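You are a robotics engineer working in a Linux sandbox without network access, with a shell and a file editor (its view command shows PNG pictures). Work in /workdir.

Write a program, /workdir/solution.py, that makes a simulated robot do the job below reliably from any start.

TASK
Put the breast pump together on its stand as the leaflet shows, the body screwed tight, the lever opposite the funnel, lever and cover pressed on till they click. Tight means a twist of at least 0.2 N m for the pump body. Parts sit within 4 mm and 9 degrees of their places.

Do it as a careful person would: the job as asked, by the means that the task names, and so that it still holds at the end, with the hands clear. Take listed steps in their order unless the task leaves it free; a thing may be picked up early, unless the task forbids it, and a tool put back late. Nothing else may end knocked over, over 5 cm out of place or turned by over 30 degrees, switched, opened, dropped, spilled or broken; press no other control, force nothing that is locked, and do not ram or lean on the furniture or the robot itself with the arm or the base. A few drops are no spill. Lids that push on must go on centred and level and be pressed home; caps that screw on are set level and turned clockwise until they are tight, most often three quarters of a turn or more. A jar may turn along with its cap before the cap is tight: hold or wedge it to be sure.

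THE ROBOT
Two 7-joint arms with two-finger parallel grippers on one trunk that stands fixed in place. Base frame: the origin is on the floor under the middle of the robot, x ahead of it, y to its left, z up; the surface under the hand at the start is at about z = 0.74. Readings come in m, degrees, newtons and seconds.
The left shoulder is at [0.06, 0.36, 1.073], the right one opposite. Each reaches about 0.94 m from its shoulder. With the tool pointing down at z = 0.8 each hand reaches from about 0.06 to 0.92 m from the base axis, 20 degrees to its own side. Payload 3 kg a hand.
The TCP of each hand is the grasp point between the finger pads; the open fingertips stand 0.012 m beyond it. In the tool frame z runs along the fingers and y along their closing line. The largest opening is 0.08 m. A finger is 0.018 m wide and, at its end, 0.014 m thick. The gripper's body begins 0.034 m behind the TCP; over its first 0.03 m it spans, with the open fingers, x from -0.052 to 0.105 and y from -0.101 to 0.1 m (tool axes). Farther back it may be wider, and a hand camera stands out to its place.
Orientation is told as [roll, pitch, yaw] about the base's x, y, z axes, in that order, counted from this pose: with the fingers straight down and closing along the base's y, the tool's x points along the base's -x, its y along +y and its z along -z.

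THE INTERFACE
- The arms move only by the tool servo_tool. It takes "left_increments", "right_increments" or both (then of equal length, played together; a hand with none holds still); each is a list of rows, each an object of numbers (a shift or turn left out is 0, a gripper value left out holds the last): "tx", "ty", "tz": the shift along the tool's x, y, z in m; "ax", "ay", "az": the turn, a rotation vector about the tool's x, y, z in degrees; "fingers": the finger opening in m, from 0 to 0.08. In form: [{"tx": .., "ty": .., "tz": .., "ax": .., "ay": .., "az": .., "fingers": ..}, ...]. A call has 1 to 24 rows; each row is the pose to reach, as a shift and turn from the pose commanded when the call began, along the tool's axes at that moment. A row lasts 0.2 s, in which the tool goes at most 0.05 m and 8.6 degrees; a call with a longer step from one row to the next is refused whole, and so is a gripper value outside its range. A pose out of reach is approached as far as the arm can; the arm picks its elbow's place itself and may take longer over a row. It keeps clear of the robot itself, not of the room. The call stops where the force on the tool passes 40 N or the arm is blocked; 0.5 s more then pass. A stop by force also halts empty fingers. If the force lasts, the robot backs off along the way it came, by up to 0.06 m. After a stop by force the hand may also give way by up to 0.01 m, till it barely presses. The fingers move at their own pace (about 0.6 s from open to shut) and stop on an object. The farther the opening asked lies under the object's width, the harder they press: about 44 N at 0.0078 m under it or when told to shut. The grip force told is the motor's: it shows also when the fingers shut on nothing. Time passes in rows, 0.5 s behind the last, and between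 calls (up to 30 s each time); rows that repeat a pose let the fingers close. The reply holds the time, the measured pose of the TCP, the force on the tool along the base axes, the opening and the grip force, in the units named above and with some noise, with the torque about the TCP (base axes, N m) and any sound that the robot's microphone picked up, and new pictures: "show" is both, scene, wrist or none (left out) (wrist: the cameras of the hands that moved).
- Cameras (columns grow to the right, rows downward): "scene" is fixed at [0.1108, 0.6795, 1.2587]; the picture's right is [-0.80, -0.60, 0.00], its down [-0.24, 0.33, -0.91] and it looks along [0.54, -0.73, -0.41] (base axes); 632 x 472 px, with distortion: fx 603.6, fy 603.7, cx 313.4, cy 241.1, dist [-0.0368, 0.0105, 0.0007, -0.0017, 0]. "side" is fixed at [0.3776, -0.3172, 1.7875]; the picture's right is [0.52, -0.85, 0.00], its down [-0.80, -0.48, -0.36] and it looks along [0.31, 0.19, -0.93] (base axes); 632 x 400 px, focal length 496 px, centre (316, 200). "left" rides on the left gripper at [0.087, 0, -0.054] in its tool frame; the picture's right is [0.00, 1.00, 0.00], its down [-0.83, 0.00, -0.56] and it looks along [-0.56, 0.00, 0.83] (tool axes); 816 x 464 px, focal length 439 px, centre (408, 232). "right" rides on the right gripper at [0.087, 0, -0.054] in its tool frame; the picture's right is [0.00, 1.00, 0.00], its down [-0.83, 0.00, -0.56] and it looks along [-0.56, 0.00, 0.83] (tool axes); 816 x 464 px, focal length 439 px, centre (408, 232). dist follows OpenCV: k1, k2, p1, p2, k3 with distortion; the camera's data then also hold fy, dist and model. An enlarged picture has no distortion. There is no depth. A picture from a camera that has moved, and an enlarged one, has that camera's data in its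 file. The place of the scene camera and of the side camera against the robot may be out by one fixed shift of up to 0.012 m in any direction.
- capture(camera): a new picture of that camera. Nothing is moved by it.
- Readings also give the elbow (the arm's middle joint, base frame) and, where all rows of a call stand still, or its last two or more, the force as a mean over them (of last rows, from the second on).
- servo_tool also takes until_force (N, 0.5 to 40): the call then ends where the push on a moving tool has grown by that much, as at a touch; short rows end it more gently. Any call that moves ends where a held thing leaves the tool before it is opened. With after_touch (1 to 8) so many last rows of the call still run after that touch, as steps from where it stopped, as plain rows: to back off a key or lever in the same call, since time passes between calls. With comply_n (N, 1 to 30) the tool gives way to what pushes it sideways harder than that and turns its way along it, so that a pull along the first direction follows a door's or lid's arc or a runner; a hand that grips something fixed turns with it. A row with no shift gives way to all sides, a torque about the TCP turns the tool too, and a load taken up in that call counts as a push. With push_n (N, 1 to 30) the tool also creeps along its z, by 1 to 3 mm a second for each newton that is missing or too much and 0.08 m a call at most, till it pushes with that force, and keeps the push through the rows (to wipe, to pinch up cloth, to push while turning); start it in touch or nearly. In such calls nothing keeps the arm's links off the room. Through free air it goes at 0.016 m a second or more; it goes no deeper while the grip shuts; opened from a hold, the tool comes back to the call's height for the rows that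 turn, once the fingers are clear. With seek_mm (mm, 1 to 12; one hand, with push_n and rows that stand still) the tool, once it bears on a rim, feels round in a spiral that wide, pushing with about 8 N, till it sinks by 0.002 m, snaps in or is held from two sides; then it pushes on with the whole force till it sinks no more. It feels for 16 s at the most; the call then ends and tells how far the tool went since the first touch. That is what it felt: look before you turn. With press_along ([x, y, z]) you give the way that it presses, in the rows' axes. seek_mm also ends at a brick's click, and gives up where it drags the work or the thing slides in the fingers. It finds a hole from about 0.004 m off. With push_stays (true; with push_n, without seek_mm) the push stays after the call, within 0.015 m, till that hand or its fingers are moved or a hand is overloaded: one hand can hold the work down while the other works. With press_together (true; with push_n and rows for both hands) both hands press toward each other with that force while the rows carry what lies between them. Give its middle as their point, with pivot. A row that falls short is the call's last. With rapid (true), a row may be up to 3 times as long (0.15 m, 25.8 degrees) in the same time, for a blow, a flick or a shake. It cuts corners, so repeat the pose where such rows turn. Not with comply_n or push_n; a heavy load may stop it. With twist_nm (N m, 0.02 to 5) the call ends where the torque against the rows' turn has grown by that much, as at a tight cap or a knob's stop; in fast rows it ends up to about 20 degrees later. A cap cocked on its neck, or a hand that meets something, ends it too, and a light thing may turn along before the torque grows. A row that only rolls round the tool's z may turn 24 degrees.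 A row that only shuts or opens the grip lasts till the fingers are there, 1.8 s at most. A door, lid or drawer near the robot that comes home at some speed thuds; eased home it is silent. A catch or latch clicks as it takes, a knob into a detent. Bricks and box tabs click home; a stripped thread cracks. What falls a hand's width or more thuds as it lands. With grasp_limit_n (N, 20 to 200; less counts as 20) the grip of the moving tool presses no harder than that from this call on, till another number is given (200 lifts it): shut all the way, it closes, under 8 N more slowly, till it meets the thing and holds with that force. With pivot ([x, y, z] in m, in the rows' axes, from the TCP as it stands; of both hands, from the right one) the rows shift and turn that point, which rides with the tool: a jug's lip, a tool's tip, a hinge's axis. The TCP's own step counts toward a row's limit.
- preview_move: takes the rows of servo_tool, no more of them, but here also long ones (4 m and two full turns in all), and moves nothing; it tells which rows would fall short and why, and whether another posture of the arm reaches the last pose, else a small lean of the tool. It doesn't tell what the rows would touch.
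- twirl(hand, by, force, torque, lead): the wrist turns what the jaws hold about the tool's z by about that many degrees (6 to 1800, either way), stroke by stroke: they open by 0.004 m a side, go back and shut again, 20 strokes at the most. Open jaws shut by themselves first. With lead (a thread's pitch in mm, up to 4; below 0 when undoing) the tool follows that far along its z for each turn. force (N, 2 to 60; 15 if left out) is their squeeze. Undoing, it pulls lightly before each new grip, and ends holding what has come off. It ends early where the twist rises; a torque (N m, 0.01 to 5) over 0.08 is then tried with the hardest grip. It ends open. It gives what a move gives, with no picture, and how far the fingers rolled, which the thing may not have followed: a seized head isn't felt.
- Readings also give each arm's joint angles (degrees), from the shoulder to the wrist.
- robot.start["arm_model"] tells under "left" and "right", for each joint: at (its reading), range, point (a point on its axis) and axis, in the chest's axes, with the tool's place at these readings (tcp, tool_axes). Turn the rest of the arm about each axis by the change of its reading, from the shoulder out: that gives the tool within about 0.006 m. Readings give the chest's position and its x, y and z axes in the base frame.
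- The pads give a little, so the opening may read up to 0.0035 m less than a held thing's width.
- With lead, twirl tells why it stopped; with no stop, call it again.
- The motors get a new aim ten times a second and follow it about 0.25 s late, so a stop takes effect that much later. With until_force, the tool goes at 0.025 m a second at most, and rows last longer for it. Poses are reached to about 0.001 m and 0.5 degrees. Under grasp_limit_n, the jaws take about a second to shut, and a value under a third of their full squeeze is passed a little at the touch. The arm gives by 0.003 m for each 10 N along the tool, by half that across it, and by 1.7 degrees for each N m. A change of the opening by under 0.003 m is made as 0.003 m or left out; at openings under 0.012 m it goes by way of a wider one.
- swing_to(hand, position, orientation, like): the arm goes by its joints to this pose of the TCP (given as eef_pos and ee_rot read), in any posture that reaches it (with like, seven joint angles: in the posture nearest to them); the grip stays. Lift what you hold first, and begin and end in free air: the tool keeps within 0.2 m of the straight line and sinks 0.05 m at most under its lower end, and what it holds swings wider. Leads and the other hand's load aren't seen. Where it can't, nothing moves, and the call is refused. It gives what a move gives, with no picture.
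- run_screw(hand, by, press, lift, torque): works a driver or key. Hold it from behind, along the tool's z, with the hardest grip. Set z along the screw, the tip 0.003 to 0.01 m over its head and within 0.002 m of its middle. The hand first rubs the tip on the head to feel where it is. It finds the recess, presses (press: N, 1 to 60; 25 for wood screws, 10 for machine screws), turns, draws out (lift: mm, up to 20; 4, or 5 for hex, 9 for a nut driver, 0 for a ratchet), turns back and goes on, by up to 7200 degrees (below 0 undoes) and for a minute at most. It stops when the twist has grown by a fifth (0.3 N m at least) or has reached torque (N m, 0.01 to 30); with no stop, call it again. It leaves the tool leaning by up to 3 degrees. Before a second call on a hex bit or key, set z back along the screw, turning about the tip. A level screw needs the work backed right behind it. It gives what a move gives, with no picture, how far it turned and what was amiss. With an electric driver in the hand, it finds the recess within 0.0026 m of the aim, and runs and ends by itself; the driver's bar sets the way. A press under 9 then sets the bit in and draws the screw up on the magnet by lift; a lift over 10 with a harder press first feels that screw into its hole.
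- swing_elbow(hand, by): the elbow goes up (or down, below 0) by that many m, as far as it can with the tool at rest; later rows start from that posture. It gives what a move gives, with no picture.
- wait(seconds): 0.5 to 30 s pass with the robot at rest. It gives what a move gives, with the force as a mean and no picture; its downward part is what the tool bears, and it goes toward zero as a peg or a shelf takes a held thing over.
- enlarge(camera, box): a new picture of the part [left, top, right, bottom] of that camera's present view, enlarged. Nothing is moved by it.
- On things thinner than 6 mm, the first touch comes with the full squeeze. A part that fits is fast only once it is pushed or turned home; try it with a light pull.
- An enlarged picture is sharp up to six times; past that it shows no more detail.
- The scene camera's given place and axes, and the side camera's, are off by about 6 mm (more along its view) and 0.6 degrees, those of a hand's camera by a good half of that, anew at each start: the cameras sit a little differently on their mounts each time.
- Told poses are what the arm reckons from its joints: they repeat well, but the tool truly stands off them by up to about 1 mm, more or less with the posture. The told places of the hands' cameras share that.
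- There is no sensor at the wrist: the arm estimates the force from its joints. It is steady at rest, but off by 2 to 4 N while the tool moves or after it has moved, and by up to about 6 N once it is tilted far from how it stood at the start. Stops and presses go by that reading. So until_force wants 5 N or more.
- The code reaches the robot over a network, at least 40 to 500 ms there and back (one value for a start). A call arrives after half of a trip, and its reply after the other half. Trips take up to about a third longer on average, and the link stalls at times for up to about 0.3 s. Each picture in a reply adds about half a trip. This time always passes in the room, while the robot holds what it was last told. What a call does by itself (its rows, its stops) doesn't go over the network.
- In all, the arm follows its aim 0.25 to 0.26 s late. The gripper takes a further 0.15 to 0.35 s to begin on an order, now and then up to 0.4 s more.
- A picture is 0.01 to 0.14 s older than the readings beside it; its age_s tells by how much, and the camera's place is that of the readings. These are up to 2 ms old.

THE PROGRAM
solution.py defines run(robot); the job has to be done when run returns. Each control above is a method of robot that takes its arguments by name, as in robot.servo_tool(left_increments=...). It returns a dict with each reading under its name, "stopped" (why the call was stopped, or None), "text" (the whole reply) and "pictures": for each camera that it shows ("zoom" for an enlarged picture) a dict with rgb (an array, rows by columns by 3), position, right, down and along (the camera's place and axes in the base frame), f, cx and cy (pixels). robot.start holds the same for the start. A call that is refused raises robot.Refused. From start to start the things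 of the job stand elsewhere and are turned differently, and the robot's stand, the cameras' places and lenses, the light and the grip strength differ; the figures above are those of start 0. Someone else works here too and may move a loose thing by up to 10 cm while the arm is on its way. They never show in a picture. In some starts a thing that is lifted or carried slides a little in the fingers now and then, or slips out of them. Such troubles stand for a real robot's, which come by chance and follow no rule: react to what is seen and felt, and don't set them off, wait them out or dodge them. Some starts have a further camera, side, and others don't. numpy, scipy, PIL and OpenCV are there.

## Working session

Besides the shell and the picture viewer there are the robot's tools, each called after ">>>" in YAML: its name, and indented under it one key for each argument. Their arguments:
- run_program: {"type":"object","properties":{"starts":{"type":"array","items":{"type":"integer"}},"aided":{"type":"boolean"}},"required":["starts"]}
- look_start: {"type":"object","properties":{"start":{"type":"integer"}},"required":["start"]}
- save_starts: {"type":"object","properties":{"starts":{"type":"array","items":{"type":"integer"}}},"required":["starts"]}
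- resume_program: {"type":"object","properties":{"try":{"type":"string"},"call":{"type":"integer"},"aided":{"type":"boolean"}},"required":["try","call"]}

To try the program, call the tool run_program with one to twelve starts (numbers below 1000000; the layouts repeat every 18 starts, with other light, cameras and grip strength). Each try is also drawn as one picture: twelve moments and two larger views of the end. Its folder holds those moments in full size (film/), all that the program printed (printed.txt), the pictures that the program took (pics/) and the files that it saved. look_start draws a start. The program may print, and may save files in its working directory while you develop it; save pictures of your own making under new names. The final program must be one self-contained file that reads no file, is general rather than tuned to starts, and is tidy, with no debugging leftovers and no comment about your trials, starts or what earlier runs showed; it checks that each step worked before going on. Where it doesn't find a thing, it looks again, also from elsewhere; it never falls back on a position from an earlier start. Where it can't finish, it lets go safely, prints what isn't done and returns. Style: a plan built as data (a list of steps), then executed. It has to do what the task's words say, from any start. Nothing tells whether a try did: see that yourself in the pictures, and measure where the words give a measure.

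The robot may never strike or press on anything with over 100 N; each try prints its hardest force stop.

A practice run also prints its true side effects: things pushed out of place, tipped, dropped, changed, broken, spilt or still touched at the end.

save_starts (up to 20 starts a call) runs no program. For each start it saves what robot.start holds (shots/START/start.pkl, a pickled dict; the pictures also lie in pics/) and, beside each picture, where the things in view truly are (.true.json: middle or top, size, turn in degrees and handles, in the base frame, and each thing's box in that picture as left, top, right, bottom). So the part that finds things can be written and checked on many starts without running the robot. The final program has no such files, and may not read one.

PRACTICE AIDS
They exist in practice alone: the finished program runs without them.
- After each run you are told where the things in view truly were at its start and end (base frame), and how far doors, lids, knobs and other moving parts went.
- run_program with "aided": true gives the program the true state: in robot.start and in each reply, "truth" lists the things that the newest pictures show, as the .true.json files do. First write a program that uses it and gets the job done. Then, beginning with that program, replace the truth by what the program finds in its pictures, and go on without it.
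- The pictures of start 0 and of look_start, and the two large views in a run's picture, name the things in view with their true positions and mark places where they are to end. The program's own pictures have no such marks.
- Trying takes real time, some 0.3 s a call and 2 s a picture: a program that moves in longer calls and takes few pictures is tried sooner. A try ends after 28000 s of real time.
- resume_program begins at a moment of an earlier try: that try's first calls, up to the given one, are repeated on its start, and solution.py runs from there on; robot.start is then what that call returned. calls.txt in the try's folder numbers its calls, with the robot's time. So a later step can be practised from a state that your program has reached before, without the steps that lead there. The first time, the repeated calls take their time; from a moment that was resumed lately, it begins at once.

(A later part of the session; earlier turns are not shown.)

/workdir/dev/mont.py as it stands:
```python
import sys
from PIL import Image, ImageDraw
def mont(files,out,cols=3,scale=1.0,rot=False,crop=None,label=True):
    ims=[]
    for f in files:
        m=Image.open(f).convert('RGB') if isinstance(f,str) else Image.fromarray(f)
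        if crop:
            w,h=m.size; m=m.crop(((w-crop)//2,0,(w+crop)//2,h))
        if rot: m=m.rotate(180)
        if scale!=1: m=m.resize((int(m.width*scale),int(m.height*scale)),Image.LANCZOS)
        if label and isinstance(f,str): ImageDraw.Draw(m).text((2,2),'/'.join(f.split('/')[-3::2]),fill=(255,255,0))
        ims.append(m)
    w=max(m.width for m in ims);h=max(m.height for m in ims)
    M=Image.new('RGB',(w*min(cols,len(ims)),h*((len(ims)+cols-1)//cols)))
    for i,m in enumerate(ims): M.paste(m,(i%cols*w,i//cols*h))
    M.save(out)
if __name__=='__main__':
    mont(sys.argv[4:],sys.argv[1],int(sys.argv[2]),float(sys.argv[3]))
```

```bash
cd /workdir && for d in runs/029_start* runs/030_start*; do echo "== $d"; awk '/STEP insert cushion/{p=1} /STEP insert cover/{p=0} p' $d/log.txt | grep -E "fetch|grip|hand over|SETBACK|in hand|aside" | head -9 | cut -c1-170; done
```

```text
== runs/029_start25
#494 877s fetch cushion left 1.55 0.0488 [-0 0 49.5] [0 -0 -1] (1.41 inf)
#502 894s grip 21.1 48.8 [-0.26 0.16 -1.16] 28.1
#505 897s in hand 0.709 [-0.79 0.87 0.1] [0.17 0.72 -0.01] v505.jpg
#513 914s grip 52.2 53 [-0.18 0.15 0.17] 28
#515 915s in hand 0.664 [1.8 -1 -0.6] [-0.52 0.2 -0.03] v515.jpg
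#517 917s in hand 0.667 [-0.61 0.38 -0.39] [-0.3 0.17 -0.03] v517.jpg
#524 929s in hand 0.767 [-0.89 1.21 1.24] [1.35 -0.64 -0.01] v524.jpg
== runs/029_start26
#410 668s fetch cushion left 1.08 0.0488 [-0 0 49.5] [0 -0 -1] (0.947 inf)
#417 683s grip 21.5 48.8 [-0.08 0.04 -0.71] 25.7
#420 686s in hand 0.66 [-0.15 -0.36 -0.21] [-0.22 0.34 -0.04] v420.jpg
#427 699s grip 51 53 [-0.45 -0.08 -0.35] 25.5
#429 700s in hand 0.615 [0.37 -0.23 -0.73] [-0.34 0.5 -0.03] v429.jpg
#431 703s in hand 0.643 [-1.29 0.59 0.74] [-0.07 0.14 -0.03] v431.jpg
#438 715s in hand 0.758 [-0.05 0.75 0.58] [0.82 -0.59 -0.01] v438.jpg
== runs/029_start34
#525 751s fetch cushion left 1.31 0.0488 [0 0 49.5] [-0 -0 -1] (0.99 inf)
#532 761s grip 21.3 48.8 [-0.09 0.51 -0.59] 27.8
#535 763s in hand 0.655 [-0.13 1.07 0.93] [-0.12 -0.04 0] v535.jpg
#542 775s grip 51.3 53 [0.11 -0.02 0.15] 28.2
#544 776s in hand 0.65 [0.2 -0.2 1.6] [-0.9 0.44 -0.01] v544.jpg
#546 779s in hand 0.663 [0.49 0.29 0.07] [0.12 0.3 -0.01] v546.jpg
#551 787s in hand 0.698 [0 0.3 -1.6] [1.49 -0.63 0.01] v551.jpg
== runs/029_start36
#511 711s fetch cushion left 1.26 0.0488 [0 0 49.5] [-0 -0 -1] (1.15 inf)
#518 722s grip 21.2 48.8 [0.22 0.01 -0.59] 27.9
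#521 724s in hand 0.683 [-0.22 1.05 0.55] [0.08 0.04 -0] v521.jpg
#528 736s grip 50.9 53 [0.32 -0.42 0.22] 24.8
#530 737s in hand 0.602 [-0.76 0.63 0.04] [-0.34 -0.28 0.02] v530.jpg
#532 740s in hand 0.621 [0.11 -0.51 -0.54] [-0.03 -0.23 0.02] v532.jpg
#537 749s in hand 0.767 [0.48 0.98 -0.63] [1.6 0.6 -0] v537.jpg
== runs/029_start37
#431 729s fetch cushion left 2.29 0.0488 [1.6 -1.6 49.2] [-0.18 0.18 -0.97] (1.2 inf)
#438 744s grip 21.5 48.8 [-0.32 -0.3 -1.14] 27.9
#441 747s in hand 0.732 [-1 1.1 1.6] [0.28 0.54 0.01] v441.jpg
#448 762s grip 52.3 53 [-0.25 -0.16 -0.09] 27
#450 764s in hand 0.678 [-0.03 -0.22 0.27] [0.02 -0.09 0.01] v450.jpg
#452 767s in hand 0.702 [0.09 -0.19 -0.27] [0.13 0.03 0.01] v452.jpg
#458 778s in hand 0.664 [-3.2 3.3 0.5] [6.3 5.9 -0.1] v458.jpg
== runs/029_start38
#411 552s fetch cushion left 1.04 0.0488 [-0 0 49.5] [0 -0 -1] (0.929 inf)
#418 564s grip 21.4 48.8 [-0.18 0.32 -1.3] 27.6
#421 566s in hand 0.675 [-0.36 0.07 -0.04] [-0.24 0.82 -0.03] v421.jpg
#428 577s grip 47.9 53 [-0.14 0 0.47] 26.8
#430 578s in hand 0.661 [-0.46 0.17 0.43] [-0.12 0.38 -0.03] v430.jpg
#432 580s in hand 0.692 [-0.43 -0.01 0.38] [-0.13 0.17 -0.03] v432.jpg
#438 587s in hand 0.807 [0.5 0.8 -0.12] [1.03 -0.55 -0.01] v438.jpg
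== runs/029_start39
#651 1089s fetch cushion left 2.01 0.0488 [-0 0 49.5] [0 -0 -1] (1.79 inf)
#658 1103s grip 20.9 48.8 [-0.06 0.24 -0.98] 29.2
#661 1105s in hand 0.678 [-1.27 1.41 1.27] [0.77 0.35 0] v661.jpg
#669 1121s grip 52.2 53 [0.24 -0.03 0.34] 32.2
#671 1122s in hand 0.617 [0.9 -1.6 -2] [-1.49 -1.28 0] v671.jpg
#673 1124s in hand 0.618 [0.51 -0.38 -0.4] [-0.1 -0.08 0] v673.jpg
#680 1134s in hand 0.68 [-2.2 2.9 2] [2.7 2.8 0] v680.jpg
#697 1160s grip 51.7 53 [0.29 0.41 -0.09] 31.7
== runs/029_start40
#422 605s fetch cushion left 2.44 0.0488 [-1.3 1.7 49.2] [0.16 -0.21 -0.97] (1.23 inf)
#430 620s grip 21.4 48.8 [-0.85 -0.26 -1.24] 25.2
#433 622s in hand 0.714 [-0.58 -0.05 0.77] [-0.58 -0.16 0] v433.jpg
#442 638s grip 52.3 53 [-0.05 -0.31 -0.47] 27.6
#444 640s in hand 0.658 [0.1 -0.1 -0.87] [-0.04 0.03 0.01] v444.jpg
#446 642s in hand 0.652 [-0.06 -0.3 -0] [-0.13 0.15 0.01] v446.jpg
#451 651s in hand 0.711 [1.6 -0.9 -0.5] [-1.6 -2 -0] v451.jpg
#468 679s grip 50.8 53 [0.45 0.26 -0.16] 28.1
== runs/029_start41
#426 637s fetch cushion left 1.37 0.0488 [-0 0 49.5] [0 -0 -1] (1.06 inf)
#435 654s grip 21.1 48.8 [0.01 0.03 -0.63] 26.9
#438 657s in hand 0.736 [-1.6 0.6 2.1] [-0.02 -0.31 0] v438.jpg
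#445 671s grip 49.6 53 [-0.13 -0.05 -0.19] 27.1
#447 672s in hand 0.712 [0.19 -0.06 -1.21] [-0.09 0.04 -0] v447.jpg
#449 675s in hand 0.71 [-0.09 0.53 1.09] [-0.31 -0.42 0] v449.jpg
#451 676s in hand 0.725 [0.1 0.24 0.59] [-0.02 0.18 -0] v451.jpg
#455 682s in hand 0.675 [1.5 -1.5 -1.6] [-0.1 -0.68 -0.01] v455.jpg
== runs/029_start42
#440 612s fetch cushion left 1.43 0.0488 [-0 0 49.5] [0 -0 -1] (1.14 inf)
#447 624s grip 21.3 48.8 [-0.37 -0.18 -0.71] 33.3
#450 626s in hand 0.612 [-0.39 0.73 0.81] [0.33 -0.14 0.02] v450.jpg
#457 638s grip 51.1 53 [0.23 0.25 0.25] 32.9
#459 639s in hand 0.613 [0.02 -0.09 -0.69] [-0.12 0.02 0.02] v459.jpg
#461 642s in hand 0.601 [-0.57 -0.22 0.18] [-0.05 0.04 0.02] v461.jpg
#466 649s in hand 0.733 [0.46 0.28 0.28] [0.25 0.2 0] v466.jpg
== runs/029_start43
#421 687s fetch cushion left 1.53 0.0488 [-0 0 49.5] [0 -0 -1] (1.39 inf)
#429 701s grip 21.1 48.8 [-0.07 0.1 -0.47] 31.7
#432 704s in hand 0.717 [-1.03 0.52 0.72] [0.15 0.47 -0.02] v432.jpg
#440 720s grip 50.7 53 [-0.63 0.02 0.27] 31.9
#442 721s in hand 0.633 [1.4 -1.6 -1.7] [-0.93 0.48 -0.02] v442.jpg
#444 723s in hand 0.645 [-0.27 -0.14 0.63] [-0.13 0.11 -0.02] v444.jpg
#450 732s in hand 0.643 [-1.8 -0 0.8] [-1 1.6 -0] v450.jpg
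== runs/029_start44
#396 598s fetch cushion left 1.07 0.0488 [-0 0 49.5] [0 -0 -1] (0.937 inf)
#403 609s grip 21.3 48.8 [-0.19 -0.14 -0.71] 25.1
#406 612s in hand 0.688 [0.09 0.16 0.06] [-0.17 0.57 -0.03] v406.jpg
#413 624s grip 52.2 53 [-0.62 0.19 0.13] 25.1
#415 625s in hand 0.66 [0.51 -0.3 -0.46] [-0.25 0.43 -0.02] v415.jpg
#417 628s in hand 0.683 [-1.37 0.78 0.82] [-0.06 0.14 -0.03] v417.jpg
#419 631s in hand 0.697 [-0.19 -0.22 0.04] [0.01 0.25 -0.03] v419.jpg
#425 641s in hand 0.828 [0.27 0.67 -0.06] [1.07 -1.21 -0.01] v425.jpg
== runs/030_start40
#452 660s fetch cushion left 2.82 0.0488 [-1.3 1.7 49.2] [0.16 -0.21 -0.97] (1.66 inf)
#460 677s grip 21.4 48.8 [-0.24 -0.14 -0.7] 24
#463 679s in hand 0.698 [-0.89 0.34 0.4] [0.45 0.23 -0.01] v463.jpg
#472 699s grip 48.8 53 [0.04 0.17 0.21] 24.1
#474 700s in hand 0.651 [1.03 -0.49 -0.9] [-0.09 0.11 -0] v474.jpg
#476 701s in hand 0.663 [-0.21 0.25 0.32] [0.08 -0.08 -0] v476.jpg
#481 708s in hand 0.721 [1.3 -1.7 -1.1] [-3.3 -2.7 -0] v481.jpg
== runs/030_start45
#434 689s fetch cushion left 1.48 0.0488 [-0 0 49.5] [0 -0 -1] (0.972 inf)
#441 703s grip 21.8 48.8 [-0 -0.19 -0.03] 29.4
#444 705s in hand 0.708 [-0.01 0.42 0.47] [0.21 0.02 0] v444.jpg
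#451 718s grip 49.2 53 [0.28 -0.29 0.4] 26.9
#453 719s in hand 0.724 [0.45 0.18 -0.76] [-0.11 0.11 -0] v453.jpg
#455 722s in hand 0.727 [0.16 -0.05 0.44] [0.02 -0.05 0] v455.jpg
#460 730s in hand 0.745 [0.03 0.09 0.57] [0.11 -0.02 0] v460.jpg
== runs/030_start46
#454 644s fetch cushion left 1.44 0.0488 [-0 0 49.5] [0 -0 -1] (1.3 inf)
#461 656s grip 21 48.8 [0.19 0.05 -0.52] 29.1
#464 658s in hand 0.713 [-0.66 1.48 0.59] [0.33 0.05 0.01] v464.jpg
#471 670s grip 50 53 [-0.23 0.04 -0.6] 31.2
#473 671s in hand 0.655 [0.22 -0.33 0.13] [-0.1 0.04 0.01] v473.jpg
#473 671s SETBACK the pump isn't where it was
#482 684s SETBACK there is no room to hold the bottle
#488 690s aside 0.397 [0.43 -0.07 0.74]
#576 836s fetch cushion left 1.47 0.0488 [0 0 49.5] [-0 -0 -1] (1.19 inf)
== runs/030_start47
#515 898s fetch cushion left 1.33 0.0488 [0 0 49.5] [-0 -0 -1] (0.888 inf)
#525 920s grip 21.3 48.8 [0.35 0.28 -1.13] 32.7
#528 923s in hand 0.656 [0.41 1.34 0.48] [0.3 -0.06 -0] v528.jpg
#536 941s grip 52.2 53 [0 -0.04 0.06] 34
#538 942s in hand 0.628 [0.04 -1.04 0.09] [-0.24 0.17 0] v538.jpg
#538 942s SETBACK the pump isn't where it was
#552 966s grip 49.8 53 [-0.17 -0.11 0.23] 33.5
#554 967s in hand 0.631 [-0.15 0.13 -0] [-0.07 0.07 0] v554.jpg
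#554 967s SETBACK the pump isn't where it was
== runs/030_start48
#427 634s fetch cushion left 1.18 0.0488 [-0 0 49.5] [0 -0 -1] (1.03 inf)
#434 645s grip 21.3 48.8 [-0.3 0.1 -1.7] 29.2
#437 648s in hand 0.68 [-1.5 0.9 2.5] [0.34 -0.66 0.01] v437.jpg
#444 660s grip 51 53 [0.09 0.09 -0.32] 29
#446 661s in hand 0.666 [1.5 -1.2 -2.5] [0.44 0.26 0.02] v446.jpg
#448 663s in hand 0.664 [-1.37 0.5 0.63] [-0.01 -0.06 0.03] v448.jpg
#450 665s in hand 0.668 [0.27 0.32 -0] [0.03 0.1 0.03] v450.jpg
#456 673s in hand 0.778 [-0.14 0.05 0.53] [-0.62 0.76 0.01] v456.jpg
== runs/030_start49
#423 608s fetch cushion left 1.73 0.0488 [-0 0 49.5] [0 -0 -1] (0.924 inf)
#430 621s grip 0 48.8 [-0.09 0.37 -0.11] 15.4
#431 622s SETBACK the left hand didn't get hold of a part
#473 672s fetch cushion right 5.76 0.0136 [0.6 0.7 3.6] [-0.16 -0.21 0.97] (0.923 inf)
#482 696s grip 12.7 13.6 [-0.03 -0.19 -0.54] 28.4
#485 698s in hand 0.746 [-1.4 -1.6 -2] [-1.18 0.79 -0.01] v485.jpg
#485 698s hand over 0.946 [-1 0 -0]
#493 720s in hand 0.631 [1.4 1.1 1.9] [1.5 -3.2 -0] v493.jpg
#496 725s grip 37.3 48.8 [0.16 -0.23 -0.05] 31.5
== runs/030_start50
#493 730s fetch cushion left 1.89 0.0488 [-0 0 49.5] [0 -0 -1] (1.15 inf)
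#500 742s grip 21.1 48.8 [-0.24 0.23 -0.96] 27.8
#503 745s in hand 0.747 [-0.1 1.2 1.7] [0.41 -0.07 0.01] v503.jpg
#511 759s grip 51.8 53 [-0.46 -0.44 0.31] 27.6
#513 760s in hand 0.671 [0.1 -1.2 -2.2] [-0.08 -0.45 0.02] v513.jpg
#513 760s SETBACK the pump isn't where it was
#527 779s grip 50.8 53 [0.1 -0.87 -0.11] 28
#529 780s in hand 0.677 [0.4 -0.38 0.09] [0.03 -0.29 0.02] v529.jpg
#529 780s SETBACK the pump isn't where it was
== runs/030_start51
== runs/030_start52
#442 625s fetch cushion left 1.32 0.0488 [0 0 49.5] [-0 -0 -1] (0.998 inf)
#449 636s grip 21.3 48.8 [-0.53 -0.35 -0.62] 26.3
#452 638s in hand 0.704 [-0.36 0.49 0.38] [0.1 0.06 -0] v452.jpg
#459 650s grip 50.9 53 [0.38 0.6 0.2] 25.8
#461 651s in hand 0.692 [-0.26 -0.33 0.17] [-0.27 -0.11 0] v461.jpg
#461 651s SETBACK the pump isn't where it was
#475 671s grip 51.7 53 [0.16 0.06 -0.16] 25.8
#477 672s in hand 0.663 [-0.12 -0.39 -0.2] [-0.05 0.04 -0] v477.jpg
#477 672s SETBACK the cushion can't be lined up
== runs/030_start53
#495 772s fetch cushion left 1.33 0.0488 [-0 0 49.5] [0 -0 -1] (1.2 inf)
#502 786s grip 21 48.8 [0.47 0.11 -0.61] 29
#505 788s in hand 0.636 [-0.8 1.6 0.6] [0.37 0.31 -0.02] v505.jpg
#512 800s grip 51 53 [-0.28 0.5 -0.04] 27.3
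#514 801s in hand 0.645 [-0.15 -0.55 -0.18] [-0.19 0.31 -0.01] v514.jpg
#514 801s SETBACK the pump isn't where it was
#528 823s grip 51 53 [-0.21 0.02 0.45] 27.6
#530 824s in hand 0.623 [-0.14 -0.36 -0.36] [-0.15 0.04 -0.01] v530.jpg
#530 824s SETBACK the pump isn't where it was
== runs/030_start58
#575 792s fetch cushion left 3.45 0.0488 [-0.3 2.2 49.2] [0.03 -0.26 -0.97] (1.48 inf)
#585 809s grip 21.6 48.8 [-0.53 0.25 -0.2] 26.7
#588 813s in hand 0.745 [-0.45 0.26 -0.75] [-1.06 0.17 0] v588.jpg
#595 826s grip 51.8 53 [-0.36 0.24 0.1] 30.4
#597 827s in hand 0.669 [0.16 -1.3 0.19] [-0.81 -0.17 -0] v597.jpg
#599 829s in hand 0.672 [-0.08 -0.13 -0.25] [0.02 0.04 0] v599.jpg
#605 837s in hand 0.735 [0.9 -2 -0] [-3.7 -0.5 -0] v605.jpg
== runs/030_start66
#480 746s fetch cushion left 1.1 0.0488 [-0 0 49.5] [0 -0 -1] (0.951 inf)
#487 759s grip 21.5 48.8 [-0.56 -0.15 -0.78] 27.7
#490 762s in hand 0.581 [0.25 -0.19 -0.43] [0.54 0.06 0.02] v490.jpg
#497 774s grip 52.3 53 [0.43 -0.22 -0.33] 27.2
#499 775s in hand 0.609 [0.32 -0.06 0.52] [-0.01 -0.14 0.02] v499.jpg
#499 775s SETBACK the pump isn't where it was
#513 796s grip 49.9 53 [0.29 0.17 0.18] 19.5
#515 797s in hand 0.599 [-0.37 0.03 -0.49] [0.04 -0.04 0.03] v515.jpg
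#515 797s SETBACK the pump isn't where it was
```

```bash
cd /workdir && awk '/STEP insert cushion/{p=1} p' runs/029_start40/log.txt | grep -vE "push|watch" | cut -c1-220 | head -70; cat dev/tail.py
```

```text
#422 605s STEP insert cushion 0
#422 605s fetch cushion left 2.44 0.0488 [-1.3 1.7 49.2] [0.16 -0.21 -0.97] (1.23 inf)
#427 613s inspect 0.827 [825.5 98.7 762.3] v427.jpg
#430 620s grip 21.4 48.8 [-0.85 -0.26 -1.24] 25.2
#433 622s in hand 0.714 [-0.58 -0.05 0.77] [-0.58 -0.16 0] v433.jpg
#437 630s brace right -242 2.58
#442 638s grip 52.3 53 [-0.05 -0.31 -0.47] 27.6
#444 640s in hand 0.658 [0.1 -0.1 -0.87] [-0.04 0.03 0.01] v444.jpg
#444 640s measure 0.66 0.691 pump [0.23 0.2 -0.59] [0 -0.08 0.02] 0.401 hold [0.07 0.01 0.9] v444.jpg
#444 640s line up [-0.2 0 -10.2] [0.06 -0.07 0]
#446 642s in hand 0.652 [-0.06 -0.3 -0] [-0.13 0.15 0.01] v446.jpg
#446 642s measure 0.652 0.697 pump [0.07 0.2 -0.77] [0.07 -0.05 -0.04] 0.409 hold [-0.19 -0.23 0.05] v446.jpg
#446 642s line up [-0.71 0.15 -0.43] [0.27 -0.2 -0]
#451 651s in hand 0.711 [1.6 -0.9 -0.5] [-1.6 -2 -0] v451.jpg
#451 651s measure 0.711 0.658 pump [-1.16 -0.09 -1.06] [-0.92 -0.4 0.03] 1.17 hold [-1.5 0.7 0.9] v451.jpg
#451 651s seen [0.41 1.11 1.38]
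#461 665s review cushion 0.582 0.488 [3 1.5 3.2] 0.255 v461.jpg
#463 670s brace right -244 2.78
#468 679s grip 50.8 53 [0.45 0.26 -0.16] 28.1
#484 700s review cushion 0.597 0.573 [0.3 0.2 2.3] 0.0298 v484.jpg
#484 700s STEP insert cover 0
#484 700s fetch cover left 1.12 0.018 [-0 0 22.5] [0 -0 -1] (0.795 inf)
#489 709s inspect 0.846 [811 412.6 751.7] v489.jpg
#492 714s grip 16.6 18 [-0.14 -0.1 -0.41] 41.7
#495 717s in hand 0.885 [-0.2 -0.31 0.07] [-0.15 -0.02 -0] v495.jpg
#498 723s brace right -248 2.25
#503 731s grip 52.1 53 [0.16 0.57 0] 27.6
#505 733s in hand 0.84 [3.7 -1.6 -4.9] [-3 -5.6 0.1] v505.jpg
#505 733s measure 0.84 0.374 pump [8.3 0.2 -1.2] [-5.4 0.6 7.3] 2.34 hold [-4 0.5 4.9] v505.jpg
#505 733s line up [-2.4 10.1 -15.2] [-2.3 6.6 0]
#507 740s in hand 0.826 [0.34 -0.52 -0.27] [-0.06 0.13 -0] v507.jpg
#507 740s measure 0.826 0.497 pump [2.7 1.9 -0.1] [-0.21 0.02 -0.04] 2.24 hold [-0.58 -0.29 0.21] v507.jpg
#507 740s line up [-4 4.3 0.3] [-0.07 -0.08 0]
#509 743s in hand 0.802 [0.33 0.34 0.09] [-0 0.02 0] v509.jpg
#509 743s measure 0.802 0.497 pump [0.77 0.53 -0.51] [0.21 0.59 -0.26] 2.89 hold [-0.11 0.46 -0.1] v509.jpg
#509 743s line up [0.1 -0.82 -0.62] [0.15 0.49 0]
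#511 747s TEXT servo_tool left hand out of reach, approached as far as the arm can: row 2 (row 2: the arm would meet the other arm; short by 0.004 m and 0.0 degrees)
#512 748s TEXT servo_tool left hand out of reach, approached as far as the arm can: row 2 (row 2: the arm would meet the other arm; short by 0.003 m and 0.0 degrees)
#514 749s in hand 0.812 [-0.46 -0.32 -0.07] [-0.02 -0.01 -0] v514.jpg
#514 749s measure 0.812 0.501 pump [0.6 0.3 -0.52] [-0.4 0.4 1.6] 2.91 hold [0.23 -0.51 0.1] v514.jpg
#514 749s seen [11.6 1.1 0.5]
#515 752s SETBACK the cover caught on its way in
#522 760s STEP insert cover 1
#524 762s brace right -238 2.7
#529 770s grip 47.8 53 [0.32 -0.69 0.02] 26.1
#531 771s in hand 0.748 [2.3 -1.4 -1.6] [-2.1 -3.8 0] v531.jpg
#531 771s measure 0.748 0.637 pump [-3.4 16.7 1.3] [9.3 -5.7 -6.8] 4.33 hold [-2.8 -0 1.3] v531.jpg
#531 771s line up [-25.1 -11.5 -13.6] [9.9 -3.6 0]
#531 771s SETBACK the cover can't be lined up
#538 781s aside 0.413 [0.51 -0.08 0.74]
#586 842s find ((leaflet (0.447 0.89) True))
#586 842s find ((block (0.707 0.957) True) (post (0.471 0.979) True) (stand (0.45 0.875) True))
#586 842s find ((cover (0.557 0.892) True))
#586 842s find ()
#586 842s survey leaflet(993 88 873 0) block(660 325 751 0) post(741 -220 787 0) stand(622 122 764 0) bottle(642 137 801 4) valve(639 137 848 5) body(619 130 873 4) diaphragm(634 138 911 4) stem(632 137 926 4) cover(510 
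#586 842s STEP insert lever 2
#592 880s lost 0.148 v592.jpg
#592 880s SETBACK the pump isn't where it was
#634 939s find ((leaflet (0.708 0.892) True))
#634 939s find ((block (0.708 0.955) True) (post (0.481 0.977) True) (stand (0.446 0.873) True))
#634 939s find ((cover (0.569 0.891) True))
#634 939s find ()
#634 939s survey leaflet(992 88 873 0) block(660 325 751 0) post(740 -220 787 0) stand(622 122 764 0) bottle(639 136 798 4) valve(637 138 845 4) body(617 138 871 4) diaphragm(634 141 908 4) stem(633 141 924 4) cover(510 
#670 1003s find ((leaflet (0.684 0.904) True))
#670 1003s find ((block (0.748 0.96) True) (post (0.494 0.971) True) (stand (0.458 0.888) True))
#670 1003s find ((cover (0.588 0.902) True))
#670 1003s find ()
#670 1003s survey leaflet(992 88 873 0) block(660 325 751 0) post(740 -220 787 0) stand(622 122 764 0) bottle(639 136 798 4) valve(637 138 845 4) body(617 138 871 4) diaphragm(634 141 908 4) stem(633 141 924 4) cover(510
#670 1003s STEP insert lever 3
#676 1040s lost 0.131 v676.jpg


# ---- dev harness
import pickle, time, traceback, base64, zlib, os
np.set_printoptions(precision=2, suppress=True, linewidth=250, legacy='1.25')
_S = dict(n=0, done=0, clock=0, shots=0, t0=time.time(), job=None, states={})
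_f = open('log.txt', 'w')
def _fmt(x):
    if isinstance(x, (float, np.floating)) or (isinstance(x, np.ndarray) and x.ndim == 0): return '%.3g' % x
    if isinstance(x, (list, tuple)): return '(' + ' '.join(map(_fmt, x)) + ')'
    if isinstance(x, np.ndarray): return '[' + ' '.join('%g' % round(v, 1 if abs(x).max() > 1.5 else 2) for v in x.ravel()) + ']'
    if isinstance(x, dict): return ' '.join(k + _fmt(v) for k, v in x.items())
    return str(x)
def log(*a): print('#%d %.0fs' % (_S['n'], _S['clock']), *map(_fmt, a), file=_f, flush=True)
def shot(views, things, job):
    ims = []
    for v in views:
        im = np.array(v.picture['rgb'])
        for t in things:
            tr = Trace(t, v, list(job.things.values()), 2 * MM)
            if len(tr.local):
                for p, s in zip(tr.pixels.round().astype(int), tr.support()): im[p[1]-1:p[1]+2, p[0]-1:p[0]+2] = (0, 255, 0) if s > .4 else (255, 0, 0)
        ims.append(cv2.resize(im, (816, 464))[::-1, ::-1])
    name = 'v%03d.jpg' % _S['n']; cv2.imwrite(name, np.hstack(ims)[..., ::-1]); return name
def _state(j):
    return dict(things={n: t.pose for n, t in j.things.items()}, pump=list(j.pump), extra=dict(done=_S['done'], fitter=j.fitter and j.fitter.name, clicks=j.clicks),
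                hands=[dict(aim=h.aim, tool=h.tool, width=h.width, joints=h.joints, mount=h.camera.mount, hold=h.hold, busy=h.busy, girth=h.girth, load=[n for n, t in j.things.items() if t is h.load]) for h in j.hands])
class _Robot:
    def __init__(s, r): s.r = r; s.Refused = r.Refused; s.start = r.start
    def __getattr__(s, k):
        def f(**a):
            if _S['job']: _S['states'][_S['n']] = _state(_S['job'])
            _S['n'] += 1; r = getattr(s.r, k)(**a); _S['clock'] = r.get('clock', _S['clock']); _S['last'] = r
            ex = [l for l in r['text'].split('\n') if l and not l.startswith(('left_', 'right_', 'chest', 'clock', 'left j', 'right j', 'stops so'))]
            if k not in ('enlarge', 'capture') and (ex or r['stopped']): log('TEXT', k, ' / '.join(ex)[:400])
            return r
        return f
_init = Bench.__init__
def _new(self, robot):
    _init(self, robot); _S['job'] = self
    if RESUME:
        st = RESUME['state']; self.things = {n: Thing(SHAPES[n], p) for n, p in st['things'].items()}; self.pump = st['pump']
        _S['done'] = st['extra']['done']; self.fitter = self.hands[st['extra']['fitter'] == 'right']; self.clicks = st['extra'].get('clicks', 0)
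        top = np.zeros(CELLS[::-1]); top[50:520, 50:300] = 1; self.table_top = ndimage.distance_transform_edt(top) * CELL
        for h, d in zip(self.hands, st['hands']):
            h.aim, h.camera.mount, h.hold, h.busy = d['aim'], d['mount'], d['hold'], d['busy']
            h.girth = d.get('girth', 0); h.load = self.things[d['load'][0]] if d['load'] else None
        self.call('wait', seconds=0.5)
Bench.__init__ = _new
_run = run
def run(robot):
    r = _Robot(robot); _S['aided'] = 'truth' in robot.start
    if RESUME:
        r.start = RESUME['start']; _S['n'] = RESUME['n']
        for h in ('left', 'right'): r.start['pictures'][h]['rgb'] = np.zeros((464, 816, 3), np.uint8)
    try: (EXPERIMENT or _run)(r)
    except BaseException: log(traceback.format_exc()); print(traceback.format_exc().split('\n')[-2])
    if _S['job']: _S['states'][_S['n']] = _state(_S['job'])
    st = {k: v for k, v in r.start.items() if k not in ('pictures', 'truth', 'text')}
    st['pictures'] = {h: {k: v for k, v in r.start['pictures'][h].items() if k != 'rgb'} for h in ('left', 'right')}
    pickle.dump((st, _S['states']), open('states.pkl', 'wb')); log('END real', time.time() - _S['t0'], 'cpu', time.process_time())
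RESUME = None
EXPERIMENT = None
def tru(job, *names, cam='scene'):
    if not _S.get('aided'): return
    T = job.call('capture', camera=cam).get('truth')
    if T:
        T = T if isinstance(T, dict) else {t['name']: t for t in T}
        log('TRUTH', *[(k.split()[-1], np.array(t['centre']) * 1000, t.get('yaw'), t.get('tilt')) for k, t in T.items() if k.split()[-1] in names])
    return T
```

```bash
cd /workdir && awk '/STEP insert cushion/{p=1} p' runs/030_start49/log.txt | grep -vE "push|watch|find" | cut -c1-260 | head -30; echo; awk '/STEP insert cushion/{p=1} p' runs/030_start52/log.txt | grep -vE "push|watch|find" | cut -c1-200 | sed -n 10,60p; ls runs/030_start49 | grep -v "^v"; cat dev/see.py
```

```text
#423 608s STEP insert cushion 0
#423 608s fetch cushion left 1.73 0.0488 [-0 0 49.5] [0 -0 -1] (0.924 inf)
#427 615s inspect 0.847 [438.5 193.7 761.8] v427.jpg
#430 621s grip 0 48.8 [-0.09 0.37 -0.11] 15.4
#431 622s SETBACK the left hand didn't get hold of a part
#473 672s survey leaflet(928 248 873 0) block(609 475 751 0) post(689 -69 787 0) stand(380 0 763 0) bottle(379 -0 799 1) valve(379 1 845 1) body(396 8 873 1) diaphragm(381 0 908 1) stem(381 -0 924 0) lever(361 -9 877 1) funnel(436 26 909 51) cover(758 474 752 
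#473 672s STEP insert cushion 1
#473 672s fetch cushion right 5.76 0.0136 [0.6 0.7 3.6] [-0.16 -0.21 0.97] (0.923 inf)
#479 690s inspect 0.848 [497 179.4 761.7] v479.jpg
#482 696s grip 12.7 13.6 [-0.03 -0.19 -0.54] 28.4
#485 698s in hand 0.746 [-1.4 -1.6 -2] [-1.18 0.79 -0.01] v485.jpg
#485 698s hand over 0.946 [-1 0 -0]
#485 698s meeting 10.3 [0.62 -0.2 0.96] [-18.6 40.4 13.8 110.5 85.1 102.6 -128.7] [27.9 34.9 10.5 92.3 71.6 42.7 -140.8]
#493 720s in hand 0.631 [1.4 1.1 1.9] [1.5 -3.2 -0] v493.jpg
#496 725s grip 37.3 48.8 [0.16 -0.23 -0.05] 31.5
#497 726s TEXT servo_tool stopped in row 1 (left hand): the held thing left the tool; the commanded pose is now the measured one
#498 728s TEXT wait heard: thud, thud
#499 729s SETBACK the cushion has slipped out of the fingers
#542 784s survey leaflet(928 248 873 0) block(609 475 751 0) post(689 -69 787 0) stand(380 0 763 0) bottle(379 -0 799 1) valve(379 1 845 1) body(396 8 873 1) diaphragm(380 0 908 1) stem(380 0 924 0) lever(360 -9 877 1) funnel(436 26 909 51) cushion(1.02e+03 -1
#542 784s STEP insert cushion 2
#542 784s fetch cushion left inf 0.0488 [-4.2 0 33.6] [0.5 0 0.87] (0.923 inf)
#542 784s SETBACK the cushion can't be reached
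#584 841s survey leaflet(928 248 873 0) block(609 475 751 0) post(690 -69 787 0) stand(380 0 763 0) bottle(379 0 799 1) valve(379 1 845 1) body(396 8 873 1) diaphragm(381 0 908 1) stem(381 -0 924 0) lever(361 -9 877 1) funnel(436 26 909 51) cover(758 474 752 0
#584 841s STEP insert cushion 3
#584 841s fetch cushion left inf 0.0488 [-4.2 0 33.6] [0.5 0 0.87] (0.923 inf)
#584 841s SETBACK the cushion can't be reached
#626 902s survey leaflet(928 247 873 0) block(609 475 751 0) post(689 -69 787 0) stand(380 0 763 0) bottle(379 0 799 1) valve(379 1 845 1) body(396 8 873 1) diaphragm(380 0 908 1) stem(380 -0 924 0) lever(360 -9 877 1) funnel(436 26 909 51) cover(758 474 752 0
#626 902s STEP insert cushion 4
#626 902s fetch cushion left inf 0.0488 [-4.2 0 33.6] [0.5 0 0.87] (0.923 inf)
#626 902s SETBACK the cushion can't be reached

#461 651s SETBACK the pump isn't where it was
#468 660s STEP insert cushion 1
#470 662s brace right 175 0 1.63 [70.6]
#475 671s grip 51.7 53 [0.16 0.06 -0.16] 25.8
#477 672s in hand 0.663 [-0.12 -0.39 -0.2] [-0.05 0.04 -0] v477.jpg
#477 672s measure (0.672 0.51 [-0.76 0.62 1.46]) pump [0 0.69 0.82] [-0.2 -0.2 -23.3] 0.274 hold [-0.4 -0.12 0.2] v477.jpg
#477 672s line up [-4.6 -34.4 -13.2] [17.3 -0.7 0]
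#477 672s SETBACK the cushion can't be lined up
#484 681s aside 0.307 [0.6 -0.03 0.74]
#531 743s survey leaflet(1e+03 54 873 0) block(660 276 751 0) post(741 -269 787 0) stand(400 30 763 0) bottle(400 32 799 0) valve(401 33 846 0) body(411 46 873 0) diaphragm(401 31 909 0) stem(401 31 9
#531 743s STEP insert cushion 2
#531 743s fetch cushion left 1.18 0.0488 [0 0 49.5] [-0 -0 -1] (1.02 inf)
#535 755s inspect 0.882 [600.3 -30 762.2] v535.jpg
#538 762s grip 20.9 48.8 [0.12 -0.05 -0.75] 25.9
#541 764s in hand 0.613 [0.36 0.8 1.24] [0.11 -0 -0] v541.jpg
#544 769s brace right 151 0 1.49 [70.1]
#549 779s grip 50.9 53 [-0.12 0.12 0.35] 26.4
#551 780s in hand 0.669 [-0.22 -0.53 -0.15] [-0.15 -0 -0] v551.jpg
#551 780s lost 0.199 v551.jpg
#551 780s SETBACK the pump isn't where it was
#558 789s STEP insert cushion 3
#560 792s brace right 173 0 1.64 [66]
#565 800s grip 51.7 53 [-0.48 -0.27 0.05] 25.6
#567 801s in hand 0.644 [-0.03 -0.23 -0.15] [-0.12 -0.09 -0.01] v567.jpg
#567 801s measure (0.661 0.523 [-0.93 0.64 0.43]) pump [-0.9 1.42 0.65] [0.2 0.4 -22] 0.284 hold [-0.23 0.03 0.15] v567.jpg
#567 801s line up [-13.4 -25.9 -16.9] [14.8 -9.3 0]
#567 801s SETBACK the cushion can't be lined up
#574 811s aside 0.311 [0.6 -0.03 0.74]
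#620 868s survey leaflet(1e+03 54 873 0) block(660 276 751 0) post(740 -269 787 0) stand(400 31 763 0) bottle(400 32 799 0) valve(401 33 846 0) body(411 46 873 0) diaphragm(401 31 909 0) stem(401 31 9
#620 868s STEP insert cushion 4
#620 868s fetch cushion right 9.37 0.0136 [-6.8 0 8.8] [0.97 0 -0.26] (1 inf)
#624 887s inspect 0.761 [616.7 -29 754.8] v624.jpg
#627 893s grip 12.5 13.6 [0.05 0.1 -0.06] 25.6
#630 895s in hand 0.819 [-1.9 0.3 -1] [0.14 0.16 -0] v630.jpg
#630 895s hand over 2.3 [-0.97 0 0.26]
#630 895s meeting 8.26 [0.61 0.16 0.89] [39.4 41.7 4.5 89.6 6 29.7 -22.6] [-8.8 42.6 9.2 91.4 49.2 93.9 40.8]
#637 906s in hand 0.608 [-1.7 -0 6] [-0.4 4.3 -0.1] v637.jpg
#640 913s TEXT servo_tool stopped in row 1 (left hand): the held thing left the tool; the commanded pose is now the measured one
#641 915s grip 0.4 48.8 [-0.05 0.38 0.39] 0.2
#642 917s SETBACK the left hand didn't get hold of a part
#648 924s STEP insert cushion 5
#648 924s hand over 1.58 [1 -0 -0]
#648 924s meeting 7.87 [0.53 -0.19 0.88] [-2.9 36.3 6.8 104.8 39.6 94 -130.5] [39.3 32.7 7.1 98 23.9 40.2 -21.7]
#654 933s in hand 0.711 [10.1 -0.4 4.4] [-1.5 -3.9 0] v654.jpg
#657 940s grip 0 48.8 [0.01 0.08 0.12] 34
#658 947s SETBACK the left hand didn't get hold of a part
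#661 952s TEXT servo_tool stopped in row 2 (right hand): the held thing left the tool; the commanded pose is now the measured one
#662 953s SETBACK the cushion has slipped out of the fingers
#705 1014s survey leaflet(1e+03 54 873 0) block(660 276 751 0) post(740 -269 787 0) stand(401 31 763 0) bottle(401 32 799 0) valve(401 33 846 0) body(411 46 873 0) diaphragm(401 31 909 0) stem(401 31 
#741 1075s survey leaflet(1e+03 54 873 0) block(660 276 751 0) post(740 -269 787 0) stand(400 31 763 0) bottle(401 32 799 0) valve(401 33 846 0) body(411 46 873 0) diaphragm(401 31 908 0) stem(401 31 
#741 1075s STEP insert cushion 7
calls.txt
film.png
log.txt
printed.txt
solution.py
states.pkl
import sys,os,cv2,numpy as np,glob
from mont import mont
ims=[]
for a in sys.argv[1:]:
    t,ns=a.split(':')
    for n in ns.split(','):
        f=f'runs/{t}/v{int(n):03d}.jpg' if n.isdigit() else sorted(glob.glob(f'runs/{t}/{n}'))[-1]
        im=cv2.imread(f)[...,::-1]
        for k in range(0,im.shape[1],816):
            m=np.ascontiguousarray(im[:,k:k+816]);cv2.putText(m,f'{t} {n}',(5,22),0,.7,(255,255,0),2);ims.append(m)
mont(ims,'tmp/a.png',3 if len(ims)>4 else 2,.62 if len(ims)>4 else .8)
```

```bash
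cd /workdir && grep -H -B2 "TEXT.*\(force\|blocked\)" runs/029_start*/log.txt runs/030_start*/log.txt | grep -v "until\|grown\|twist\|touch" | grep -B2 "TEXT.*\(force\|blocked\)" | cut -c1-260 | head -60
```

```text
runs/029_start40/log.txt-#124 174s push 4.42 1.9 give 1.65 [-0.1 -1.2 4.4] 14.6
runs/029_start40/log.txt-#124 174s pushed 0 [-1.5 0.5 0]
runs/029_start40/log.txt:#125 175s TEXT servo_tool stopped in row 1 (left hand): the force on the tool passed its limit at 40 N (the readings are from after the stop); the commanded pose is now the measured one
--
runs/030_start40/log.txt-#612 918s SETBACK the pump isn't where it was
runs/030_start40/log.txt-#619 927s aside 0.959 [0.55 -0.09 0.74]
runs/030_start40/log.txt:#625 940s TEXT servo_tool stopped in row 3 (left hand): the force on the tool passed its limit at 49 N (the readings are from after the stop); the commanded pose is now the measured one
--
runs/030_start40/log.txt-#641 963s SETBACK the pump isn't where it was
runs/030_start40/log.txt-#648 972s aside 1.18 [0.55 -0.09 0.74]
runs/030_start40/log.txt:#654 984s TEXT servo_tool stopped in row 3 (left hand): the force on the tool passed its limit at 45 N (the readings are from after the stop); the commanded pose is now the measured one
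--
runs/030_start40/log.txt-#670 1007s SETBACK the pump isn't where it was
runs/030_start40/log.txt-#677 1016s aside 1.15 [0.55 -0.09 0.74]
runs/030_start40/log.txt:#683 1029s TEXT servo_tool stopped in row 3 (left hand): the force on the tool passed its limit at 40 N (the readings are from after the stop); the commanded pose is now the measured one
--
runs/030_start40/log.txt-#699 1053s SETBACK the pump isn't where it was
runs/030_start40/log.txt-#706 1061s aside 1.16 [0.56 -0.09 0.74]
runs/030_start40/log.txt:#712 1074s TEXT servo_tool stopped in row 3 (left hand): the force on the tool passed its limit at 47 N (the readings are from after the stop); the commanded pose is now the measured one
--
runs/030_start46/log.txt-#121 158s push 3.37 0.501 give 1.62 [-1 -0.1 3.4] 14.6
runs/030_start46/log.txt-#122 159s push 3.33 0.501 give 2.48 [-0.8 -0.2 3.3] 14.6
runs/030_start46/log.txt:#123 160s TEXT servo_tool stopped in row 3 (left hand): the force on the tool passed its limit at 40 N (the readings are from after the stop); the commanded pose is now the measured one
--
runs/030_start50/log.txt-#810 1272s SETBACK the pump isn't where it was
runs/030_start50/log.txt-#816 1286s aside 12.4 [0.62 0.05 0.74]
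runs/030_start50/log.txt:#826 1298s TEXT servo_tool heard: pop / stopped in row 3 (right hand): the force on the tool passed its limit at 54 N (the readings are from after the stop); the commanded pose is now the measured one
--
runs/030_start50/log.txt-#839 1313s SETBACK the pump isn't where it was
runs/030_start50/log.txt-#845 1327s aside 12.4 [0.62 0.05 0.74]
runs/030_start50/log.txt:#848 1333s TEXT swing_to stopped (right hand): the force on the tool passed its limit at 69 N (the readings are from after the stop); the commanded pose is now the measured one
--
runs/030_start50/log.txt-#854 1339s hand over inf [0.97 0 -0.26]
runs/030_start50/log.txt-#854 1339s aside 12.3 [0.62 0.03 0.74]
runs/030_start50/log.txt:#855 1341s TEXT swing_to stopped (right hand): the force on the tool passed its limit at 48 N (the readings are from after the stop); the commanded pose is now the measured one
runs/030_start50/log.txt-#855 1341s SETBACK the right arm was stopped: stopped (right hand): the force on the tool passed its limit at 48 N (the readings are from after the stop); the commanded pose is now the measured one
runs/030_start50/log.txt-#861 1348s aside 12.2 [0.63 0.03 0.74]
runs/030_start50/log.txt:#862 1349s TEXT servo_tool stopped in row 4 (right hand): the force on the tool passed its limit at 84 N (the readings are from after the stop); the commanded pose is now the measured one
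--
runs/030_start50/log.txt-#868 1355s hand over inf [0.97 0 -0.26]
runs/030_start50/log.txt-#868 1355s aside 12.2 [0.64 0.03 0.74]
runs/030_start50/log.txt:#869 1357s TEXT servo_tool stopped in row 4 (right hand): the force on the tool passed its limit at 46 N (the readings are from after the stop); the commanded pose is now the measured one
runs/030_start50/log.txt-#869 1357s SETBACK the right arm was stopped: stopped in row 4 (right hand): the force on the tool passed its limit at 46 N (the readings are from after the stop); the commanded pose is now the measured one
runs/030_start50/log.txt-#875 1363s aside 12.2 [0.64 0.03 0.74]
runs/030_start50/log.txt:#876 1364s TEXT servo_tool stopped in row 4 (right hand): the force on the tool passed its limit at 47 N (the readings are from after the stop); the commanded pose is now the measured one
--
runs/030_start51/log.txt-#534 957s in hand 0.633 [-1.4 -2.3 -0.6] [-2.3 2.7 0] v534.jpg
runs/030_start51/log.txt-#536 960s brace right -264 6 3.27 [34.1]
runs/030_start51/log.txt:#540 969s TEXT servo_tool stopped in row 7 (right hand): the force on the tool changed by as much as was asked; the commanded pose now lies on the row's line, as far along as the tool got
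--
runs/030_start66/log.txt-#733 1198s SETBACK the pump isn't where it was
runs/030_start66/log.txt-#739 1212s aside 12.6 [0.41 0.08 0.74]
runs/030_start66/log.txt:#740 1214s TEXT swing_to stopped (left hand): the force on the tool passed its limit at 75 N (the readings are from after the stop); the commanded pose is now the measured one
--
runs/030_start66/log.txt-#753 1228s SETBACK the pump isn't where it was
runs/030_start66/log.txt-#759 1242s aside 12.6 [0.41 0.08 0.74]
runs/030_start66/log.txt:#764 1249s TEXT servo_tool stopped in row 1 (left hand): the force on the tool passed its limit at 44 N (the readings are from after the stop); the commanded pose is now the measured one
--
runs/030_start66/log.txt-#780 1268s SETBACK the pump isn't where it was
runs/030_start66/log.txt-#786 1282s aside 12.7 [0.41 0.08 0.74]
```

```bash
cd /workdir && for p in bottle valve body diaphragm stem lever funnel cushion cover; do echo "== $p"; grep -h "review $p" runs/029_start*/log.txt | awk '{$1="";$2="";$3="";$4="";$NF="";print}' | tr '\n' '|' | cut -c1-900; echo; done
```

```text
== bottle
    0.783 0.745 [-1.38 0.59 0.14] 0.927 |    0.669 0.745 [-1.35 0.64 0.07] 0.873 |    0.772 0.705 [-1.5 0.7 0.1] 0.921 |    0.727 0.727 [-1.32 1.03 0.04] 0.91 |    0.726 0.725 [-1.4 1.07 0.07] 0.928 |    0.719 0.738 [-1.35 0.64 0.08] 0.846 |    0.744 0.73 [-1.42 1.14 0.12] 0.931 |    0.771 0.709 [-1.35 0.81 0.1] 0.839 |    0.735 0.709 [-1.5 0.2 0.1] 0.903 |    0.697 0.722 [-1.3 0.49 0.1] 0.922 |    0.771 0.762 [-1.35 0.64 0.09] 0.905 |    0.745 0.768 [-1.31 0.97 0.09] 0.874 |

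== valve
    0.792 0.718 [-0.08 0.59 0.03] 0.0227 |    0.782 0.728 [-0.05 0.91 0.14] 0.0241 |    0.783 0.715 [-0.13 0.52 0.03] 0.024 |    0.764 0.688 [0.01 0.59 0.2] 0.0802 |    0.774 0.737 [-0.12 0.88 0.09] 0.0252 |    0.805 0.695 [0 0.6 0.25] 0.0242 |    0.789 0.74 [0.09 0.77 0.26] 0.0271 |    0.778 0.727 [-0.16 0.74 0.25] 0.0243 |    0.786 0.685 [0.03 0.69 0.03] 0.0287 |    0.781 0.668 [0.02 0.82 0.12] 0.0286 |    0.817 0.747 [-0.04 0.71 0.04] 0.025 |    0.789 0.74 [-0.13 0.54 0.14] 0.0225 |

== body
    0.691 0.663 [-1.19 0.32 1] 0.999 |    0.681 0.563 [-0.11 0.17 1.24] 0.998 |    0.684 0.708 [-1.2 0.22 0.54] 1 |    0.709 0.683 [-0.27 0.03 0.41] 0.996 |    0.623 0.593 [-0.38 0.07 0.31] 1 |    0.682 0.617 [0.23 0.23 0.29] 0.993 |    0.698 0.641 [-1.8 0.5 1] 1 |    0.701 0.559 [-0.68 0.29 0.56] 1 |    0.58 0.643 [-1 1.5 2.4] 1 |    0.722 0.667 [-0.04 0.38 0.18] 1 |    0.697 0.736 [-1.1 0.17 0.47] 1 |    0.737 0.664 [-0.45 0.16 0.21] 0.993 |    0.684 0.687 [-1.1 0.8 1.8] 0.999 |    0.709 0.631 [-0.3 0.9 2.5] 1 |    0.704 0.795 [-1.2 0.6 1.6] 1 |    0.571 0.503 [-0.05 0.13 1.19] 0.939 |    0.716 0.554 [-1.04 0.17 0.41] 1 |    0.728 0.584 [-0.03 0.29 0.88] 0.999 |    0.683 0.601 [-0.82 1.1 1.35] 1 |    0.707 0.596 [-0.55 0.16 0.56] 0.999 |    0.726 0.739 [-1.11 0.09 0.48] 0.999 |    0.727 0.589 [-0 0.5 2.2] 1 |    0.703 0.702 [-1.15 0.13 0.42] 1 |    0.721 0.595 [0.25 0.19 0.23] 1 |

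== diaphragm
    0.842 0.678 [0.14 0.87 0.22] 0.132 |    0.799 0.668 [0.03 0.54 0.22] 0.0341 |    0.787 0.639 [-0.06 0.79 0.32] 0.0289 |    0.77 0.661 [-0.11 0.07 0.2] 0.00702 |    0.812 0.629 [0.14 0.26 0.15] 0.0351 |    0.79 0.694 [0.06 0.4 0.21] 0.0351 |    0.809 0.638 [0.26 0.6 0.22] 0.146 |    0.792 0.701 [0.15 0.78 0.3] 0.0307 |    0.768 0.637 [0.06 0.18 0.11] 0.0404 |    0.81 0.605 [0.16 0.83 0.25] 0.0371 |    0.809 0.666 [0.22 0.64 0.19] 0.121 |    0.819 0.714 [0.14 0.71 0.11] 0.0297 |

== stem
    0.777 0.761 [0.26 0.14 0.19] 0.000212 |    0.774 0.767 [0.03 0.62 0.49] 5.98e-05 |    0.784 0.729 [0.19 0.33 0.33] 0 |    0.796 0.748 [0.19 0.11 0.44] 0.00141 |    0.786 0.736 [0.28 0.32 0.41] 0.000575 |    0.785 0.758 [0.23 0.89 0.41] 0.00021 |    0.767 0.766 [0.24 0.74 0.09] 0.00202 |    0.81 0.765 [0.34 0.5 0.25] 0 |    0.785 0.742 [0.3 0.78 0.49] 0.0003 |    0.752 0.775 [0.33 0.08 0.29] 0.00204 |    0.798 0.769 [0.29 0.39 0.35] 0.00219 |    0.807 0.803 [0.24 0.35 0.22] 6e-05 |

== lever
    0.714 0.665 [0.17 0.14 0.67] 0.0086 |    0.768 0.64 [0.36 0.54 0.75] 0.0103 |    0.755 0.654 [0.03 0.39 0.69] 0.00765 |    0.743 0.649 [0.19 0.32 0.31] 0.0144 |    0.747 0.667 [0.19 0.56 1.33] 0.00813 |    0.774 0.692 [0.25 0.07 0.54] 0.0203 |    0.74 0.658 [0.37 0.29 0.47] 0.0062 |    0.778 0.673 [0.44 0.14 0.59] 0.00544 |    0.756 0.687 [0.1 0.21 0.63] 0.0206 |    0.732 0.587 [0.46 0.59 0.3] 0.0111 |    0.73 0.633 [0.3 0.1 2.4] 0.0129 |    0.807 0.724 [0.18 0.07 0.39] 0.0227 |

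== funnel
    0.7 0.659 [-0.07 0.4 0.88] 1 |    0.529 0.635 [-0.01 0.35 0.67] 0.997 |    0.566 0.671 [-1.3 1 5.8] 0.998 |    0.585 0.681 [-0 0.44 0.51] 0.999 |    0.636 0.695 [-0.27 0.4 0.38] 1 |    0.546 0.689 [-0.07 0.48 0.43] 0.997 |    0.627 0.658 [-0.22 0.1 0.22] 0.996 |    0.636 0.64 [-0.47 0.36 0.67] 1 |    0.706 0.685 [-1 1.2 4.6] 1 |    0.584 0.651 [-0.15 0.08 0.14] 1 |    0.606 0.61 [-0.06 0.48 1.31] 0.997 |    0.718 0.675 [-0.28 0.19 0.27] 1 |    0.587 0.668 [-0.09 0.32 0.41] 0.998 |

== cushion
    0.594 0.708 [1.7 1.8 3.3] 0.0497 |    0.725 0.568 [0.4 0.1 1.9] 0.0226 |    0.77 0.619 [0.4 0.8 2.5] 0.0297 |    0.779 0.634 [0.3 0.3 1.5] 0.0339 |    0.77 0.582 [0.4 0.4 2.3] 0.0203 |    0.804 0.642 [0.3 0.4 1.7] 0.0108 |    0.657 0.67 [2.6 1.3 3.9] 0.0585 |    0.665 0.677 [1.8 1.6 3.9] 0.0584 |    0.582 0.488 [3 1.5 3.2] 0.255 |    0.597 0.573 [0.3 0.2 2.3] 0.0298 |    0.817 0.58 [0.4 0.5 2.4] 0.0101 |    0.746 0.62 [0.4 0.2 2.4] 0.0385 |    0.63 0.74 [1.2 2 3.8] 0.0622 |    0.795 0.634 [0.3 0.4 1.5] 0.0181 |

== cover
    0.828 0.713 [-0.04 0.47 1.08] 1 |    0.76 0.662 [0.24 0.42 0.74] 1 |    0.805 0.664 [0.23 0.53 0.52] 1 |    0.793 0.678 [0.16 0.11 0.31] 1 |    0.733 0.674 [0.29 0.28 0.56] 1 |    0.851 0.695 [0.17 0.3 0.15] 1 |    0.818 0.656 [-0.01 0.14 0.44] 1 |    0.752 0.606 [0.29 0.18 0.63] 1 |    0.811 0.587 [0.2 0.8 1.9] 1 |    0.832 0.622 [0.2 1.12 0.38] 1 |    0.802 0.726 [0.07 0.23 0.61] 1 |
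```

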